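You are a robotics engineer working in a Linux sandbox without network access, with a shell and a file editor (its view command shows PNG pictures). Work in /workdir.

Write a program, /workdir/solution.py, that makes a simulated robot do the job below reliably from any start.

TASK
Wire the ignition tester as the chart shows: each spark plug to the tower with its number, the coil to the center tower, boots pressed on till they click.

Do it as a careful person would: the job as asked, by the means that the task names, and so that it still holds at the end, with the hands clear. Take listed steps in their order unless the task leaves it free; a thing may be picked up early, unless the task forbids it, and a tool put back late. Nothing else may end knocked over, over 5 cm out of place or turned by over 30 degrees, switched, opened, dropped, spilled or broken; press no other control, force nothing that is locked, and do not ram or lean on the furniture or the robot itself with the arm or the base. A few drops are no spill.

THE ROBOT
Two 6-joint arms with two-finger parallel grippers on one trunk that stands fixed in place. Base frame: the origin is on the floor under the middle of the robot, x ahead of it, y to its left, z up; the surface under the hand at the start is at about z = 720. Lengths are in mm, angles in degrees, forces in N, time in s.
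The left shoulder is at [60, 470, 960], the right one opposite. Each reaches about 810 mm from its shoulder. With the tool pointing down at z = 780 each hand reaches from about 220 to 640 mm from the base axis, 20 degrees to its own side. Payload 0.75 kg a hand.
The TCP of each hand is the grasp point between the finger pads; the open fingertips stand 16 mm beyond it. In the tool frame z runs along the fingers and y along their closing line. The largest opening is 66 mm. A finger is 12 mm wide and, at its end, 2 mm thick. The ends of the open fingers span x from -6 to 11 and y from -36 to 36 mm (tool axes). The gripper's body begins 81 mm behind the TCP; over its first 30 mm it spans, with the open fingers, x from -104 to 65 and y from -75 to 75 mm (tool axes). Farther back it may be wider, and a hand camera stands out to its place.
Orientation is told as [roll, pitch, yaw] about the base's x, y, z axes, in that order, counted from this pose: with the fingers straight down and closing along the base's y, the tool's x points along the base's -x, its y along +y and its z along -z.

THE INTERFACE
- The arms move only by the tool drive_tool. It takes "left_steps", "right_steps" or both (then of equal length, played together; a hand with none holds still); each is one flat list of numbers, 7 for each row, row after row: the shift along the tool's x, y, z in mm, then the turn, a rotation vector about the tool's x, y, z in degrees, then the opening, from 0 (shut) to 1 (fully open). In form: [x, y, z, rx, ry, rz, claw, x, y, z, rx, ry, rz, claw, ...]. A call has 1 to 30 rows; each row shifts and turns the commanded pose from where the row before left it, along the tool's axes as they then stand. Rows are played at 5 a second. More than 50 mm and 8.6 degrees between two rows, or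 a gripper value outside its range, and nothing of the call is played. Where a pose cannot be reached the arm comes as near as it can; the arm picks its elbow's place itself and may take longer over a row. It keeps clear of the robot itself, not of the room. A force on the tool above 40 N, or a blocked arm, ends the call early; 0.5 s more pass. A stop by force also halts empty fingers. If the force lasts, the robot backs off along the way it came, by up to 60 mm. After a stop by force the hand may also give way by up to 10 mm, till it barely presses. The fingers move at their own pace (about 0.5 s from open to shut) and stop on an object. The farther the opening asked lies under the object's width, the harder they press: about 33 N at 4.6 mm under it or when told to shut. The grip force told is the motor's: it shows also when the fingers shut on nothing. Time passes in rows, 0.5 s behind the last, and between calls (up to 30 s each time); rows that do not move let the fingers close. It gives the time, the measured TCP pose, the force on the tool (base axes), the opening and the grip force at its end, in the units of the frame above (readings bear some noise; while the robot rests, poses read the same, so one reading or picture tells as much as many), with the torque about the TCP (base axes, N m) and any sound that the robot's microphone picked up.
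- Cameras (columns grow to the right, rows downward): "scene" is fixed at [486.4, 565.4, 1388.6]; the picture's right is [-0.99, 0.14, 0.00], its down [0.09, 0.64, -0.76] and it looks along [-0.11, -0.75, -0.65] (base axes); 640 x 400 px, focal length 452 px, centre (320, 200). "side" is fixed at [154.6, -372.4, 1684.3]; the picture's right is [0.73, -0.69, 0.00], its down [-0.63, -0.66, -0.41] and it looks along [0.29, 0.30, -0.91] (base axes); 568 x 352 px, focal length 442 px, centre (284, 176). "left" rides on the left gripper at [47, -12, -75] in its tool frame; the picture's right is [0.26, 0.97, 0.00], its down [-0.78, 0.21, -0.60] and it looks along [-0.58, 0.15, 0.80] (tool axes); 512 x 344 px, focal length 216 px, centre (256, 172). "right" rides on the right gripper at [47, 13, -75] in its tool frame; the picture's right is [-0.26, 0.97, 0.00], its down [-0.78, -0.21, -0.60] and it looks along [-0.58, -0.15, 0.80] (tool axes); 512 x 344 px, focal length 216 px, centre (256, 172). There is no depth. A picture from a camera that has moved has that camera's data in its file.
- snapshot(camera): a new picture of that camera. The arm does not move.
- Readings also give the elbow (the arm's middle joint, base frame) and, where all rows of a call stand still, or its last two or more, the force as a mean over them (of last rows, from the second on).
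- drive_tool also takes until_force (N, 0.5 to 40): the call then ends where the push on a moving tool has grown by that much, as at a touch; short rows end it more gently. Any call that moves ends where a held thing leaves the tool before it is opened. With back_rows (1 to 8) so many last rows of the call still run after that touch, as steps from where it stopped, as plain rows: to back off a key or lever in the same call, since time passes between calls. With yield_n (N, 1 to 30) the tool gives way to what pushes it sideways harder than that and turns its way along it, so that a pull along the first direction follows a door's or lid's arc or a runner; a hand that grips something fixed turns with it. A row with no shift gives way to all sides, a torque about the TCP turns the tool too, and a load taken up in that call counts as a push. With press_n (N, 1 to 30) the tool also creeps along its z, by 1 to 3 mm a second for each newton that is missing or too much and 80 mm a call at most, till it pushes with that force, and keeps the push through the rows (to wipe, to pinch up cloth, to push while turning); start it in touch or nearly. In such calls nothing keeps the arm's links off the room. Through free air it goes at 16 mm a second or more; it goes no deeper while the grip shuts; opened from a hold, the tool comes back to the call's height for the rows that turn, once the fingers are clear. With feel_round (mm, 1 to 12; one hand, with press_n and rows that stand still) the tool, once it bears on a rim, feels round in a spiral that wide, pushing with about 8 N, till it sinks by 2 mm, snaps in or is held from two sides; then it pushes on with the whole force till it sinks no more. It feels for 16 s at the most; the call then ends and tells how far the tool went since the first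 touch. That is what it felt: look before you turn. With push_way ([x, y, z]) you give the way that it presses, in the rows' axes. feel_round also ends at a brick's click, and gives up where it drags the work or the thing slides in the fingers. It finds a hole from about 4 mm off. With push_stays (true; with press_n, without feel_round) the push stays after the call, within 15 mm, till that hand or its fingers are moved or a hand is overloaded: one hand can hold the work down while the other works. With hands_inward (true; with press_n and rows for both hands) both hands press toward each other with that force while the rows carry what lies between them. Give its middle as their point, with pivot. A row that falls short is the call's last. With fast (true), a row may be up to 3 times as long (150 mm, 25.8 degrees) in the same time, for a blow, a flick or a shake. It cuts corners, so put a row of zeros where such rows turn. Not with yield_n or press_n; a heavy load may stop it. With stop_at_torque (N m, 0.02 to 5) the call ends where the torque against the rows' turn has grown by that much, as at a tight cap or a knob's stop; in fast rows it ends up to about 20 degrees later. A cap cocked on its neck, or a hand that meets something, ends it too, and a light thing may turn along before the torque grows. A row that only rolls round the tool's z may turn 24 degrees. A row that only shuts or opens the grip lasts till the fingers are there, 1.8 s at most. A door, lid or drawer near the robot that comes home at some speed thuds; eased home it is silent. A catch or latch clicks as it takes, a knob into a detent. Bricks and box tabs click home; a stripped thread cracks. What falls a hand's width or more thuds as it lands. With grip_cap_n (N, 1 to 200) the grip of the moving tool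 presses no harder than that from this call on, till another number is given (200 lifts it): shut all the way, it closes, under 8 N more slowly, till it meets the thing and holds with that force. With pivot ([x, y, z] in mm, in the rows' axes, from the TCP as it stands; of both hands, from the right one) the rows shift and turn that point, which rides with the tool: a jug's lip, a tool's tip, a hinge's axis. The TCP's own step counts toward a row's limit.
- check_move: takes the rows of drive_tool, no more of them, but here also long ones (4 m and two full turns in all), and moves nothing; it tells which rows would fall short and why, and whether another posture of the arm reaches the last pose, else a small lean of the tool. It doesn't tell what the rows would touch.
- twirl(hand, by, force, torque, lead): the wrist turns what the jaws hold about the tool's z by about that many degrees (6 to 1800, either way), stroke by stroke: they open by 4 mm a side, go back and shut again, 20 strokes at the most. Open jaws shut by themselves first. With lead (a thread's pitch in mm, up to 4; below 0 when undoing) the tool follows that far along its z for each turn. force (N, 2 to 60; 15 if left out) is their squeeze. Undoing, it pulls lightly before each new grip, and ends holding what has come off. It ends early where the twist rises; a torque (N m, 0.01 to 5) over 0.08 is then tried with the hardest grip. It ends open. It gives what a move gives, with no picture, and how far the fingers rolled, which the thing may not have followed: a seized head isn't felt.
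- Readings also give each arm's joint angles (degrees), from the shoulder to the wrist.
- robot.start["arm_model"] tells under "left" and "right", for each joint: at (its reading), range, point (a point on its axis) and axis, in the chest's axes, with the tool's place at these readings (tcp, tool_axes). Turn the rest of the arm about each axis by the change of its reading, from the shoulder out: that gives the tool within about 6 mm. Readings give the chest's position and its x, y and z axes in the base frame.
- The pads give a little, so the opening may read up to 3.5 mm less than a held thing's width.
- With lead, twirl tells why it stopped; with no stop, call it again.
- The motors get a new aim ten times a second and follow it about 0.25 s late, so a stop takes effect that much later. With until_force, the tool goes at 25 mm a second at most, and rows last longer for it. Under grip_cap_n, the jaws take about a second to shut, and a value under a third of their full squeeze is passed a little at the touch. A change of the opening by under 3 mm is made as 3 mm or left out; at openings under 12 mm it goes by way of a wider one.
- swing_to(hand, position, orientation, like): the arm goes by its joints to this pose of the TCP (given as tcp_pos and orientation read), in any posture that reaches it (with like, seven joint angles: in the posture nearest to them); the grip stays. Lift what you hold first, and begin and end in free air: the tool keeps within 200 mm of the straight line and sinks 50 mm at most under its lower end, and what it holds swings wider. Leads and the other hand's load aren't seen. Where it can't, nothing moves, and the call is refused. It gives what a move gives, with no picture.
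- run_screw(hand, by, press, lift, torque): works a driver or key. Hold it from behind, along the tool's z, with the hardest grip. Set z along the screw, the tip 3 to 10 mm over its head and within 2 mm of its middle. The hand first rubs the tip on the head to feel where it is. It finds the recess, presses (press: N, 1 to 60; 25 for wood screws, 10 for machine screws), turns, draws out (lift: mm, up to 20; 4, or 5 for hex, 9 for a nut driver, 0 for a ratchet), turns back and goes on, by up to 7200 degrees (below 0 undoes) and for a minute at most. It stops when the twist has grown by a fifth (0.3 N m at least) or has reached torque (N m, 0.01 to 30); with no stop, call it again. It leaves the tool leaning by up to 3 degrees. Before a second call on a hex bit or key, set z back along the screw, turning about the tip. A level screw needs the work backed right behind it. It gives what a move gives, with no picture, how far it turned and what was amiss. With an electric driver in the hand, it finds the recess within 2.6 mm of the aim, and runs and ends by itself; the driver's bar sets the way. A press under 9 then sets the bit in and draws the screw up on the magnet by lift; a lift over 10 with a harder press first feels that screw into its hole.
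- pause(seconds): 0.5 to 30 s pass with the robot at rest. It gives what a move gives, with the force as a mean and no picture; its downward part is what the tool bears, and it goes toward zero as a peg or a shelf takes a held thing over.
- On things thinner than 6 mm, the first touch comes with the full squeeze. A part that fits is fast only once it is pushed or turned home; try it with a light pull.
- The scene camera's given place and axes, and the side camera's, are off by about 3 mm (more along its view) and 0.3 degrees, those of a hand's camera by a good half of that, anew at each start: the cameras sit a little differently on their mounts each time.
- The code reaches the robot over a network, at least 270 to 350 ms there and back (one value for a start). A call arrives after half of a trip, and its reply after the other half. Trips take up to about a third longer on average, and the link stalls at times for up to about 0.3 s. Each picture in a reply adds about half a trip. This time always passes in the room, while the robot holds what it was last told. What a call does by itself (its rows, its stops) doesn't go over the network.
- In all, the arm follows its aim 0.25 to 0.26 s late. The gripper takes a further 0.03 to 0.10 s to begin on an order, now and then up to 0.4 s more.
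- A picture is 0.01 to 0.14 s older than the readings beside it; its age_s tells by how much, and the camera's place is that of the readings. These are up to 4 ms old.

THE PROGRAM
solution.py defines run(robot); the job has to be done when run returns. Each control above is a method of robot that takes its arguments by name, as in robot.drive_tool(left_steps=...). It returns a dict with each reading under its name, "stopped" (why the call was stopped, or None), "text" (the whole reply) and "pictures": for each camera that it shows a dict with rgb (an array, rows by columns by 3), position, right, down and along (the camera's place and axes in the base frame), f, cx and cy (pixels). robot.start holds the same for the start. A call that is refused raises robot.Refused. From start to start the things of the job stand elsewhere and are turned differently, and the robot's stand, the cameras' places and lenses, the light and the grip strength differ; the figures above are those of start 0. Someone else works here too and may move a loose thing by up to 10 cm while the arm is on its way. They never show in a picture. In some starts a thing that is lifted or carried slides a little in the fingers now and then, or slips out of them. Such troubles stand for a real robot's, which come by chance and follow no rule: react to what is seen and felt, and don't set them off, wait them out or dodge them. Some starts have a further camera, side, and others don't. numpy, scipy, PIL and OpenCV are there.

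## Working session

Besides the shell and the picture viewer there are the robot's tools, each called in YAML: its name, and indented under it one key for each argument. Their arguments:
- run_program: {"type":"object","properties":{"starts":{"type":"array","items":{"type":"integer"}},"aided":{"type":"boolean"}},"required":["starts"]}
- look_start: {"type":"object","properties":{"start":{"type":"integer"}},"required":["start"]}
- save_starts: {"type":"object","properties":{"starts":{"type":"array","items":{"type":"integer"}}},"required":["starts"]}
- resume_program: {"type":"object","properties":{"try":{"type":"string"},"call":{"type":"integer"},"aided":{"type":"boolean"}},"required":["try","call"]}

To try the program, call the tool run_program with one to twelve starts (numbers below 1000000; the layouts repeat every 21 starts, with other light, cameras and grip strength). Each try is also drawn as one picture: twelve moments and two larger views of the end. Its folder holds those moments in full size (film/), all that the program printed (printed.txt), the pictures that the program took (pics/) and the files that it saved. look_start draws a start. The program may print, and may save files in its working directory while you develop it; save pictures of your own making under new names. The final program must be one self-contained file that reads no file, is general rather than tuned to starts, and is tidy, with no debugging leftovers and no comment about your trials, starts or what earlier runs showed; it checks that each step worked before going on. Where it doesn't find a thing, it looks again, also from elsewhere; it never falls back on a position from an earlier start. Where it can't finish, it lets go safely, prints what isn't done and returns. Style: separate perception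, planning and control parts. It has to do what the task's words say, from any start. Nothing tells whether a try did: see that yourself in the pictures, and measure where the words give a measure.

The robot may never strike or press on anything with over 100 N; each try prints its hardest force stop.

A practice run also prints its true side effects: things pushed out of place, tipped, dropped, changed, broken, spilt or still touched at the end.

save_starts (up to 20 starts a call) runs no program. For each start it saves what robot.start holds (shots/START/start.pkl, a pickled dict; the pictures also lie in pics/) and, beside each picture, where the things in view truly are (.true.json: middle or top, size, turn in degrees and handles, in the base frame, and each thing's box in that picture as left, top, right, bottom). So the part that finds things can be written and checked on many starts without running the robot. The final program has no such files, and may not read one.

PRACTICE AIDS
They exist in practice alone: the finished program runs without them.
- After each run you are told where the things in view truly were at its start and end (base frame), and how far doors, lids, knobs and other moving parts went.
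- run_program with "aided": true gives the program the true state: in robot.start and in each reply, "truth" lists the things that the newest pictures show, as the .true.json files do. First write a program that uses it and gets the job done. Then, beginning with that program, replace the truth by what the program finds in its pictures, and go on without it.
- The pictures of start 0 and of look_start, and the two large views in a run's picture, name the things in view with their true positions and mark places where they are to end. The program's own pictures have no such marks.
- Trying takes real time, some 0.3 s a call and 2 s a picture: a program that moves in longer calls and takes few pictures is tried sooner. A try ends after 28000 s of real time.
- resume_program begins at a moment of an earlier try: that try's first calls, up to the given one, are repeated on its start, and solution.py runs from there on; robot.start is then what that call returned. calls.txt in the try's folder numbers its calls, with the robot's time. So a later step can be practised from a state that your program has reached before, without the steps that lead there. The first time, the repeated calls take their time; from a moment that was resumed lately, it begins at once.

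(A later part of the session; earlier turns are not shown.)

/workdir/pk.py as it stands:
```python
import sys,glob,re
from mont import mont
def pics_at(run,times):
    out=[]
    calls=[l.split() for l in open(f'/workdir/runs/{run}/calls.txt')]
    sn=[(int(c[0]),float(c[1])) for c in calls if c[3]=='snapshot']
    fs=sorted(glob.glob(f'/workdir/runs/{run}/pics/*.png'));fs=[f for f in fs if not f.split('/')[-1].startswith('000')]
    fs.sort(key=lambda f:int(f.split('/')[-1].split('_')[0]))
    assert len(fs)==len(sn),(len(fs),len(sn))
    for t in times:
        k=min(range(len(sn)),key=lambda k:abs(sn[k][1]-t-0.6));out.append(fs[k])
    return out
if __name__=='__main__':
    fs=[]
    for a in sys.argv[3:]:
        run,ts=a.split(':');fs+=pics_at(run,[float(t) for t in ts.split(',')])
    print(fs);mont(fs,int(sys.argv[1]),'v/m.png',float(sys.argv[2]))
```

View /workdir/runs/030_start109/film/07_506s.png

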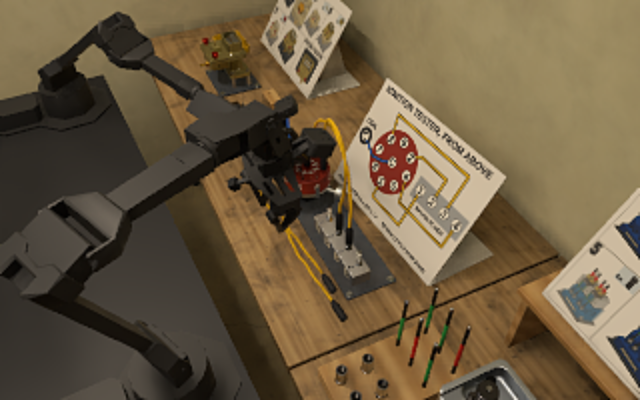

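```bash
cd /workdir && python pk.py 3 1.0 030_start109:482,486,520,523,527,531 && cat src/m_plan.py
```

```text
['/workdir/runs/030_start109/pics/290_left.png', '/workdir/runs/030_start109/pics/293_left.png', '/workdir/runs/030_start109/pics/316_right.png', '/workdir/runs/030_start109/pics/318_right.png', '/workdir/runs/030_start109/pics/320_right.png', '/workdir/runs/030_start109/pics/323_side.png']
from e_survey import *  # DEV
from l_calib import *  # DEV
# ----------------------------------------------------------------------------
# Planning: which boot to take, and how. Nothing in this part moves the robot.
# ----------------------------------------------------------------------------

SEATED_DEPTH = 23.0
GRIP_FROM_MOUTH = 32.0
STANDOFF = 32.0
ARCH_SPANS = (230.0, 280.0, 330.0)
NO_SPHERES = np.zeros((0, 4))
RANDOM = np.random.default_rng(0)


def grasp_pose(point, way, side, lean, beyond):
    """The tool that takes a rod at the point from the given side, with its camera toward the rod's way.

    The fingers lean away from that way by the angle lean, and the rod lies some mm beyond the TCP.
    """
    cos, sin = bearing(lean)[:2]
    x, z = sin * way - cos * side, cos * way + sin * side
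    return pose(np.stack([x, np.cross(z, x), z], 1), point - beyond * side)


def nominal_hold(lean, beyond=7.0, from_mouth=GRIP_FROM_MOUTH, sign=1):
    """A boot's frame in the tool frame after a grasp as planned, with the camera toward the mouth or (-1) away."""
    return invert(grasp_pose(EZ * from_mouth, -sign * EZ, EX, lean, beyond)) @ boot_frame(np.zeros(3), -EZ)


def hold_of(grasp):
    return nominal_hold(grasp.lean, grasp.beyond, grasp.from_mouth, grasp.sign)


def seat_pose(held, tip, heading, height, back=0.0):
    """The tool that holds the boot upright, its mouth at the height over the tip, pointing along the heading."""
    way, ahead = -held[:3, 2], bearing(heading)
    side = unit(np.cross(way, EY))
    axes = np.stack([-EZ, np.cross(ahead, -EZ), ahead], 1) @ np.stack([way, np.cross(side, way), side])
    return pose(axes, tip + EZ * height - ahead * back - axes @ held[:3, 3])


def seated_boot(post, colour):
    """A boot on its post, with the stub of cable that rises from it."""
    mouth = COIL_MOUTH if post == "coil" else POST_TIPS[post] - EZ * SEATED_DEPTH
    boot = Boot(mouth, -EZ, colour, post=post)
    boot.path = boot.tail + np.outer(np.arange(0, 70, 8), EZ)
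    return boot


def bad_footing(post_place, end):
    """How awkwardly a free end may come to rest, as its lead arches from a post toward it and springs in or out."""
    x, y = (post_place[:2] + np.outer(ARCH_SPANS, unit(np.subtract(end, post_place)[:2]))).T
    off_table = np.maximum(TABLE_EDGE + 30 - x, 0) + np.maximum(-400 - y, 0)
    by_tester = np.clip(x + 105, 0, 100) * np.where(np.abs(y + 20) < 60, 1.0, 0.4)
    return np.mean(0.25 * off_table + 0.1 * by_tester)


def trailed(end, way_points):
    """Where a lead's free end is dragged as the other one is raised from the first point and goes by the rest.

    Turning the raised boot twists the lead, which swings it a little toward the tester.
    """
    end, way_points = end[:2], np.array(way_points)[:, :2]
    for leg, (start, goal) in enumerate(zip(way_points, way_points[1:])):
        lengths = np.linspace(ARCH_SPANS[-1] if leg else norm(start - end), ARCH_SPANS[-1], 8)
        for held, length in zip(np.linspace(start, goal, 8), lengths):
            end = held + unit(end - held) * min(norm(end - held), length)
    arch = np.r_[end - way_points[-1], 0]
    return np.r_[way_points[-1], 0] + turn(-10 * np.sign(arch[1]) * EZ) @ arch


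def detours(boot, post):
    """Points by which a loose lead's boot may go to the post, costed by where its other end will stay."""
    tip = POST_TIPS[post]
    vias = [tip + [x, y, 0] for x in range(0, -211, -30) for y in (0, -40, -80)]
    costs = [bad_footing(tip, trailed(boot.mate.middle, [boot.middle, via, tip])) for via in vias]
    return sorted((Choice(cost + 0.004 * norm(via - tip) + 0.3 * (via != tip).any(), via=via)
                   for cost, via in zip(costs, vias)), key=lambda detour: detour.cost)


def random_landing(grasp, boot):
    """A place for the held boot and the tool's pose for it, costed by how the lead will lie.

    A tethered lead should arch freely, a loose one lie straight, and a threaded one come all the way out.
    """
    corners, start, spans = [(-180, -380), (-105, 200)], boot.mate.middle if boot.mate else boot.path[-1], (420, 700)
    if boot.is_tethered:
        spans = 230, 300
    elif boot.gate is not None:
        corners, start, spans = [(-200, -400), (-170, 450)], boot.gate, (490, 700)
    target = np.r_[RANDOM.uniform(*corners), BOOT_RADIUS]
    flat = turn(EZ * RANDOM.normal(0, 15)) @ unit((target - start) * [1, 1, 0])
    way, roll = unit(flat - EZ * RANDOM.uniform(0, 0.7 if boot.is_tethered else 0.2)), RANDOM.uniform(-55, 55)
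    point = target - way * (grasp.from_mouth - BOOT_LENGTH / 2) + EZ * (14 - 26 * way[2])
    if boot.is_tethered and grasp.steps > 10:
        arc = Boot(target, unit(flat - 1.4 * EZ), boot.colour).arc_to(boot.mate, len(boot.path))
        point, way, roll = arc[grasp.steps], unit(arc[grasp.steps - 1] - arc[grasp.steps + 1]), 3 * roll
    side = turn(way * roll) @ unit(np.cross(way, np.cross(-EZ, way)))
    cost = 0.05 * max(0, spans[0] - norm(target - start)) + 0.2 * max(0, norm(target - start) - spans[1])
    return Choice(cost + bad_footing(start, target) * boot.is_tethered,
                  tool=grasp_pose(point, grasp.sign * way, side, grasp.lean, grasp.beyond),
                  landed=Boot(target + flat * BOOT_LENGTH / 2, flat, boot.colour))


def leash_of(grasp):
    """How far the hand may go from the seated end of the lead that it holds."""
    return min(345.0, 0.9 * (min(CABLE_LENGTHS.values()) + BOOT_LENGTH - grasp.from_mouth))


def lift_of(grasp, boot):
    """How far a lead is raised to carry it; hardly at all if it is held close to its seated end."""
    return EZ * (5.0 if boot.is_tethered and grasp.steps > 21 else 45.0)


def beads(start, end, radius):
    """Spheres (x, y, z, radius) along a line."""
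    count = int(norm(np.subtract(end, start)) / (0.8 * radius)) + 2
    return np.c_[np.linspace(start, end, count), [radius] * count]


def arm_spheres(calibration, joints, opening):
    """Spheres that cover an arm and its gripper."""
    tool, (shoulder, elbow, wrist) = calibration.skeleton(joints)
    share = np.linspace(0, 1, 8)[:, None] ** 1.4
    hand = [(1 - share) * [4, side * (opening / 2 + 1), 11, 7] + share * [1, side * (opening / 2 + 18), -58, 30]
            for side in (-1, 1)]
    hand = np.vstack(hand + [beads((0, -58, -87), (0, 58, -87), 30), [[43, 0, -79, 34]],
                             beads((-7, 0, -120), (-7, 0, -190), 44), beads((-55, 0, -112), (-92, 0, -112), 36)])
    hand = np.c_[apply(tool, hand[:, :3]), hand[:, 3] + 5]
    return np.vstack([beads(shoulder, elbow, 75), beads(elbow, wrist, 55), hand])


class Body:
    """The gripper, and the boot in it, in the tool frame."""

    def __init__(self, opening, held=None, tips=True):
        fingers = finger_parts(opening) + pad_parts(opening)
        parts = wrist_parts() + [part for part in fingers if tips or part.corners[:, 2].max() < 0]
        if held is not None:
            parts.append(rod(held[:3, 3], apply(held, EZ * BOOT_LENGTH), BOOT_RADIUS))
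        self.normals = np.vstack([part.normals for part in parts])
        self.offsets = np.concatenate([part.offsets for part in parts])
        self.firsts = np.cumsum([0] + [len(part.normals) for part in parts[:-1]])
        skin = np.vstack([np.linspace(*part.corners[edge], int(norm(np.subtract(*part.corners[edge])) / 28) + 2)
                          for part in parts for edge in part.edges])
        self.skin = skin[np.unique(np.round(skin / 4), axis=0, return_index=True)[1]]

    @staticmethod
    @functools.lru_cache(maxsize=None)
    def bare(opening, tips=True):
        return Body(opening, tips=tips)

    def distance(self, points):
        return np.maximum.reduceat(points @ self.normals.T - self.offsets, self.firsts, axis=-1).min(-1)


class Obstacles:
    """What an arm must keep clear of, and the leads, which it should disturb little."""

    LIMB_RADIUS = 38.0

    def __init__(self, origin, boots, other_arm, carried=None, wanted=None):
        self.to_base, self.other_arm = invert(origin), other_arm
        pins, soft = [], [np.zeros((0, 5))]
        for name, tip in POST_TIPS.items():
            pins += [beads(tip - EZ * 20, tip - EZ * 4, 5), beads(tip - EZ * 36, tip - EZ * 28, 8)]
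        weighted = lambda spheres, weight: np.c_[spheres, np.broadcast_to(weight, len(spheres))]
        for k, boot in enumerate(boots):
            spheres = beads(boot.mouth - 6 * boot.way, boot.tail + 14 * boot.way, BOOT_RADIUS)
            if boot.post:
                pins += [spheres, beads(boot.tail + 7 * boot.way, boot.tail + 3 * boot.way, 6.5)]
            elif boot is not carried and boot is not wanted:
                soft.append(weighted(spheres, 1.5))
            lead = (boot, boot.mate)
            if boot.mate not in boots[:k] and (carried is None or carried not in lead):
                own = wanted is not None and wanted in lead
                soft.append(weighted(np.c_[boot.path, [CABLE_RADIUS] * len(boot.path)], 0.4 if own else 1.0))
        self.pins, self.soft = np.vstack(pins), np.vstack(soft)

    def solid_distance(self, points):
        """Distance to the table, the tester's bulk, the robot's platform and the zones of other things."""
        x, y, z = np.moveaxis(points, -1, 0)
        most = lambda *values: np.max(np.broadcast_arrays(*values), 0)
        slab = lambda xs, ys, top: most(xs[0] - x, x - xs[1], ys[0] - y, y - ys[1], z - top)
        drum = lambda centre, radius, top: most(np.hypot(x - centre[0], y - centre[1]) - radius, z - top)
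        in_base = apply(self.to_base, points)
        table, platform = most(z, TABLE_EDGE - 12 - x), most(in_base[..., 0] - 165, in_base[..., 2] - 836)
        tester = [slab((-55, 70), (-334, 205), PLATE_TOP), slab((-31, 15), (-306, -102), 41),
                  drum((0, 0), 59, 108), drum(COIL_MOUTH, 28, 119), drum((55, -65), 30, 92)]
        chart = most(85 + 0.3 * z - x, z - 320)
        zones = [most(y + 440, z - 185, -140 - x), most(400 - y, z - 35, -140 - x), most(505 - y, z - 230, -140 - x)]
        return np.min([table, platform, *tester, chart, *zones], 0)

    def check(self, body, tools, limbs, margin):
        """For each posture the least clearance of hard things, and how far it gets within the margin of leads."""
        axes, places = tools[:, :3, :3], tools[:, None, :3, 3]
        forearm = limbs[:, 2:] + np.linspace(0, 1, 7)[:, None] * (limbs[:, 1:2] - limbs[:, 2:])
        hard = np.minimum(self.solid_distance(body.skin @ axes.transpose(0, 2, 1) + places).min(1),
                          self.solid_distance(forearm).min(1) - self.LIMB_RADIUS)

        def gaps(spheres):
            local = (spheres[:, :3] - places) @ axes
            result = np.maximum(np.abs(local - [-26, 0, -90]) - [90, 76, 112], 0).max(-1) - spheres[:, 3]
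            near = result < 30
            result[near] = body.distance(local[near]) - np.broadcast_to(spheres[:, 3], near.shape)[near]
            apart = np.sum(forearm ** 2, -1)[..., None] - 2 * forearm @ spheres[:, :3].T
            apart = np.sqrt(np.maximum(apart.min(1) + np.sum(spheres[:, :3] ** 2, 1), 0))
            return np.minimum(result, apart - spheres[:, 3] - self.LIMB_RADIUS)

        soft = np.maximum(np.reshape(margin, (-1, 1)) - gaps(self.soft), 0) @ self.soft[:, 4]
        return np.minimum(hard, gaps(np.vstack([self.pins, self.other_arm])).min(1)), soft

    def in_jaws(self, tool, opening):
        """How much of other leads would be pinched as well."""
        local = apply(invert(tool), self.soft[:, :3])
        within = np.all(np.abs(local - [1, 0, -2]) < np.add([7, opening / 2, 18], self.soft[:, 3:4] - 1), 1)
        return np.sum(within & (self.soft[:, 4] >= 1))


class Choice:
    """A planned action and its cost."""

    def __init__(self, cost, **details):
        self.cost = cost
        self.__dict__.update(details)


def cheapest(choices):
    return min((choice for choice in choices if choice is not None), key=lambda choice: choice.cost, default=None)


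class Planner:
    """Plans grasps, seatings and paths for one arm."""

    JOINT_ROOM = 5.0
    CLEARANCE = 24.0
    LEANS = (48, 54, 60, 66)

    def __init__(self, calibration, obstacles, joints):
        self.calibration, self.obstacles, self.joints = calibration, obstacles, joints

    def beside(self, other_arm):
        """The same planner with the other arm elsewhere."""
        obstacles = copy.copy(self.obstacles)
        obstacles.other_arm = other_arm
        return Planner(self.calibration, obstacles, self.joints)

    def _chains(self, tools):
        """The runs of postures that go through these poses without a flip of the wrist."""
        for first in self.calibration.postures(tools[0], self.JOINT_ROOM):
            chain = [first]
            for tool in tools[1:]:
                posture = self.calibration.posture(tool, chain[-1], self.JOINT_ROOM)
                if posture is None or np.abs(posture - chain[-1]).max() > 50:
                    break
                chain.append(posture)
            else:
                yield np.array(chain)

    def _judge(self, tools, body, margin):
        """The best run of postures through the poses: its strain as the cost, its clearances, its touch on leads."""
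        options = []
        for chain in self._chains(tools):
            placed, limbs = self.calibration.skeleton(chain)
            span, bend = norm(limbs[:, 2] - limbs[:, 0]).max(), np.abs(chain[:, 4]).min()
            if span < 600:
                strain = 0.2 * max(0, span - 570) + 0.08 * max(0, 35 - bend) + 0.3 * max(0, 10 - bend)
                strain += 0.004 * np.abs(chain[0] - self.joints)[3:].sum()
                options.append(Choice(strain, chain=chain, placed=placed, limbs=limbs))
        best = cheapest(options)
        if best is not None:
            best.hard, best.soft = self.obstacles.check(body, best.placed, best.limbs, margin)
        return best

    def seating(self, held, post):
        """The best heading for pressing the held boot onto the post: from the front, clear of the lead's arch."""
        tip, body, options = POST_TIPS[post], Body.bare(25.0), []
        for heading in range(-52, 53, 4):
            tools = [seat_pose(held, tip, heading, height) for height in (30, 0, -SEATED_DEPTH - 1)]
            found = self._judge(tools + [tools[-1] @ pose(position=-40 * EZ)], body, 6.0)
            if found is not None and found.hard.min() > 0.5:
                cost = found.cost + 0.8 * max(0, 8 - found.hard.min()) + 0.015 * found.soft.sum()
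                options.append(Choice(cost, heading=heading, posture=found.chain[0]))
        return cheapest(options)

    def seatings(self, post):
        """The seating for each lean of the fingers; it costs more if a little more lean would spoil it."""
        found = {lean: self.seating(nominal_hold(lean), post) for lean in (*self.LEANS, self.LEANS[-1] + 6)}
        return {lean: 0.7 * found[lean].cost + 0.3 * (found[lean + 6].cost if found[lean + 6] else 15)
                for lean in self.LEANS if found[lean]}

    def grasp_tool(self, point, way, side, lean, skew, opening, thickness):
        """A grasp that goes as deep as the ground allows, or None if that is too shallow."""
        side = unit(side - way * (side @ way))
        way = turn(side * skew) @ way
        pads = np.vstack([part.corners for part in pad_parts(opening)])
        beyond = np.arange(6.0, 16.1 - thickness / 4, 0.5)
        places = apply(grasp_pose(point, way, side, lean, 0), pads) - beyond[:, None, None] * side
        beyond = beyond[self.obstacles.solid_distance(places).min(1) > 0.3]
        if len(beyond):
            cost = 0.8 * max(0, beyond[0] - 17.5 + thickness / 2) + 0.1 * abs(skew)
            return Choice(cost, tool=grasp_pose(point, way, side, lean, beyond[0]), point=point, way=way, side=side,
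                          lean=lean, skew=skew, opening=opening, thickness=thickness, beyond=beyond[0],
                          sign=1, steps=0, from_mouth=GRIP_FROM_MOUTH)

    def grasp(self, point, way, lean, thickness=2 * BOOT_RADIUS, held_from=None):
        """The best way to take a boot or a cable at this point; opposite the side it is held from twists the lead."""
        if point[2] < 19 and point[0] > TABLE_EDGE:
            turns = [(roll, skew) for roll in (0, -5, 5, -10, 10) for skew in (0, -14, 14)]
        else:
            turns = [(roll, 0) for roll in range(-180, 180, 12)]
        best, down = None, unit(np.cross(way, np.cross(-EZ + 0.01 * EX, way)))
        for spare, penalty in ((14, 0.0), (8, 1.2), (22, 1.5)):
            body, trunk = Body.bare(thickness + spare), Body.bare(thickness + spare, False)
            for roll, skew in turns if best is None or best.cost > penalty else ():
                plan = self.grasp_tool(point, way, turn(way * roll) @ down, lean, skew, thickness + spare, thickness)
                if plan is None or best is not None and plan.cost + penalty > best.cost:
                    continue
                found = self._judge([shifted(plan.tool, -plan.side * back) for back in (STANDOFF, 14, 0)], body, 2.0)
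                if found is None or found.hard.min() < 0 or found.hard[:2].min() < 3:
                    continue
                room = self.obstacles.check(trunk, found.placed, found.limbs, 0.0)[0].min()
                plan.cost += penalty + 0.5 * found.cost + 0.6 * max(0, 10 - room) + 0.12 * found.soft.sum()
                plan.cost += 5 * self.obstacles.in_jaws(plan.tool, plan.opening)
                plan.cost += 0 if held_from is None else 0.05 * max(0, angle_between(plan.side, held_from) - 100)
                plan.posture = found.chain[0]
                best = cheapest([best, plan])
        return best

    def transfer(self, boot, seatings):
        """The best grasp of the boot for one of the seatings, with both costs, or None."""
        best = None
        for lean in sorted(seatings, key=seatings.get):
            if best is None or best.cost > seatings[lean] + 0.5:
                grasp = self.grasp(boot.mouth - GRIP_FROM_MOUTH * boot.way, boot.way, lean, held_from=boot.held_from)
                best = cheapest([best, grasp and Choice(grasp.cost + seatings[lean], grasp=grasp)])
        return best

    def handle(self, boot, steps, sign):
        """The best grasp some steps along the lead (none: on the boot), the camera toward the mouth or away."""
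        if steps == 0:
            point, way, thickness = boot.mouth - GRIP_FROM_MOUTH * boot.way, boot.way, 2 * BOOT_RADIUS
        else:
            point, way = boot.path[steps - 1:steps + 2].mean(0), unit(boot.path[steps - 2] - boot.path[steps + 2])
            thickness = 2 * CABLE_RADIUS
            if point[2] < 11 and abs(way[2]) < 0.25 and point[0] > TABLE_EDGE:
                point[2], way = CABLE_RADIUS, unit(way * [1, 1, 0])
        grasp = cheapest(self.grasp(point, sign * way, lean, thickness) for lean in (60, 85))
        if grasp:
            grasp.sign, grasp.steps = sign, steps
            grasp.from_mouth = BOOT_LENGTH + steps * Survey.STRIDE if steps else GRIP_FROM_MOUTH
            grasp.cost += 0.035 * (grasp.from_mouth - GRIP_FROM_MOUTH)
        return grasp

    def offers(self, held, anchor, count=700):
        """Poses in front of the tester in which a boot can be held out to the other hand, the best first."""
        body, found = Body(2 * CABLE_RADIUS, held), []
        now = self.calibration.tool(self.joints)
        for rotation in Rotation.random(count, random_state=RANDOM).as_matrix():
            rotation = rotation if rotation[2, 2] > 0 else rotation @ turn(EX * 180)
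            frame = pose(rotation, RANDOM.uniform([-240, -160, 70], [-100, 220, 220]))
            tool, shown = frame @ invert(held), Boot(frame[:3, 3], -frame[:3, 2], anchor.colour)
            toward, shown.held_from = anchor.tail + 80 * EZ - shown.tail, frame[:3, 1]
            if norm(tool[:3, 3] - anchor.tail) > 295 or shown.way @ unit(toward) > 0.1:
                continue
            judged = self._judge([tool, tool @ pose(position=-50 * EZ)], body, 10.0)
            if judged is not None and judged.hard[0] > self.CLEARANCE and judged.hard[1] > 0:
                cost = judged.cost + 0.05 * judged.soft[0] + 1.5 * (1 + shown.way @ unit(toward))
                cost += 0.006 * norm(turn_vector(tool[:3, :3] @ now[:3, :3].T))
                found.append(Choice(0.5 * cost, posture=judged.chain[0], shown=shown))
        return sorted(found, key=lambda offer: offer.cost)

    def landings(self, grasp, boot, others, count=260):
        """Places in front of the tester where the boot can be laid down with this grasp, the best first."""
        found = []
        for landing in (random_landing(grasp, boot) for _ in range(count)):
            stance, target = self.stance(landing.tool, Body.bare(grasp.opening), 3.0), landing.landed.middle
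            if stance:
                landing.cost += 0.5 * stance.cost + 0.004 * norm(target - boot.middle)
                landing.cost += 0.012 * norm(turn_vector(landing.tool[:3, :3] @ grasp.tool[:3, :3].T))
                landing.cost += sum(0.1 * max(0, 70 - norm(other.middle - target)) for other in others + [boot])
                landing.cost += 0.15 * max(0, 25 - norm(self.obstacles.soft[:, :3] - target).min(initial=25))
                landing.posture = stance.posture
                found.append(landing)
        return sorted(found, key=lambda landing: landing.cost)

    def hover(self, held, place, near):
        """A posture, not far from the given one, in which the held boot is upright over the place."""
        body, tools = Body.bare(25.0), [seat_pose(held, place, heading, 30) for heading in range(-180, 180, 15)]
        stances = filter(None, (self.stance(tool, body) for tool in tools))
        return cheapest(Choice(stance.cost + 0.015 * np.abs(stance.posture - near).sum(), posture=stance.posture)
                        for stance in stances)

    def glances(self, target):
        """Up to three postures in which the camera looks at the target from different sides."""
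        body, chosen = Body.bare(WIDEST), []
        options = [(self.stance(tool_pose(np.r_[target[:2], height] - 110 * bearing(yaw), [0, -15, yaw]), body), yaw)
                   for yaw in range(-180, 180, 30) for height in (210, 290)]
        for stance, yaw in sorted((option for option in options if option[0]), key=lambda option: option[0].cost):
            if len(chosen) < 3 and all(bearing(yaw) @ bearing(other) < 0.6 for _, other in chosen):
                chosen.append((stance, yaw))
        return [stance for stance, _ in sorted(chosen, key=lambda option: option[1])]

    def peeks(self, grasp):
        """Up to three postures, a little way off, in which the camera sees the grasp's place from different sides."""
        pivot, chosen = pose(position=grasp.point), []
        for roll, tilt in ((-35, 0), (35, 0), (-20, 15), (20, 15), (0, -20), (0, 20), (0, 0), (-55, 0), (55, 0)):
            swing = pivot @ pose(turn(grasp.way * roll + grasp.tool[:3, 1] * tilt)) @ invert(pivot)
            tool = swing @ shifted(grasp.tool, -grasp.side * (STANDOFF + 30))
            stance = self.stance(tool, Body.bare(WIDEST))
            if stance and stance.cost < 4 and all(norm(tool[:3, 3] - other.tool[:3, 3]) > 24 for other in chosen):
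                chosen.append(stance)
        return chosen[:3]

    def stance(self, tool, body, clearance=15.0):
        """The posture for a pose in free air, if there is room for it."""
        found = self._judge([tool], body, 8.0)
        if found is not None and found.hard[0] > clearance:
            return Choice(found.cost + 0.1 * found.soft[0], tool=tool, posture=found.chain[0])

    @staticmethod
    def _course(nodes):
        """The nodes with two more wherever the wrist goes through straight: there it does nothing but bend."""
        course = [nodes[0]]
        for a, b in zip(nodes, nodes[1:]):
            if a[4] * b[4] < 0:
                straight = a + (b - a) * a[4] / (a[4] - b[4])
                course += [np.r_[straight[:4], np.clip(end[4], -11, 13), straight[5]] for end in (a, b)]
            course.append(b)
        return course

    def _path_cost(self, nodes, body, boot, grasp):
        course = self._course(nodes)
        legs = [np.linspace(a, b, int(np.max(np.abs(b - a) / [2.2, 2.2, 2.2, 6, 5, 7])) + 2)[1:]
                for a, b in zip(course, course[1:])]
        tools, limbs = self.calibration.skeleton(np.vstack([nodes[0]] + legs))
        strides = np.r_[0, norm(np.diff(tools[:, :3, 3], axis=0)) + 60 * norm(np.diff(tools[:, :3, 1], axis=0))]
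        gone = np.cumsum(strides)
        left = gone[-1] - gone
        hard, soft = self.obstacles.check(body, tools, limbs, np.minimum(14, 2 + 0.2 * np.minimum(gone, left)))
        wanted = np.minimum(self.CLEARANCE, np.minimum(hard[0] + 0.3 * gone, hard[-1] + 0.3 * left) - 2)
        short = np.maximum(wanted - hard, 0)
        clear = np.all(hard > np.minimum(0.4 * wanted, wanted - 2))
        if boot and boot.is_tethered:
            leash = norm(tools[:, :3, 3] - boot.mate.tail)
            over = np.maximum(leash - max(leash_of(grasp), leash[0] + 8, leash[-1] + 8), 0)
            short, clear = short + over, clear and over.max() < 20
        elif boot:
            short += 0.015 * np.maximum(tools[:, 2, 3] - tools[[0, -1], 2, 3].max() - 15, 0)
        trouble = (0.02 * short + 0.003 * soft) @ strides + (0 if clear else 200)
        trouble += sum(0.1 * max(0, 12 - abs(via[4])) for via in nodes[1:-1])
        return Choice(trouble + 0.004 * gone[-1], trouble=trouble, clear=clear, nodes=nodes)

    def path(self, goal, body, boot, grasp):
        """Postures from the present one to the goal, or None.

        A held boot stays within reach of its seated mate, or so low that a loose one is not lifted off the table.
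        """
        start, model = self.joints, self.calibration.model
        best = self._path_cost([start, goal], body, boot, grasp)
        for attempt in range(220):
            if best.trouble < 0.3 + 0.01 * attempt or best.clear and attempt >= 110:
                break
            if attempt % 3 < 2 or len(best.nodes) == 2 or attempt < 24:
                lift = RANDOM.uniform([-130, -60, -10], [10, 60, 170]) * RANDOM.uniform(0.3, 1.2)
                shares = RANDOM.uniform([0, 0.7], [0.3, 1]) if attempt % 2 else RANDOM.uniform(0, 1, 1)
                mixed = [start + (goal - start) * share for share in shares]
                vias = [self.calibration.posture(shifted(self.calibration.tool(q), lift + RANDOM.normal(0, 20, 3)),
                                                 q, self.JOINT_ROOM) for q in mixed]
            else:
                vias = [q + RANDOM.normal(0, [3, 4, 5, 8, 8, 10]) for q in best.nodes[1:-1]]
            if all(q is not None and model.room(q) > self.JOINT_ROOM for q in vias):
                best = cheapest([best, self._path_cost([start, *vias, goal], body, boot, grasp)])
        note("path", attempt, round(best.trouble, 1), best.clear, *[q.round().astype(int).tolist() for q in best.nodes])  # DEV
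        return self._course(best.nodes)[1:] if best.clear else None
```

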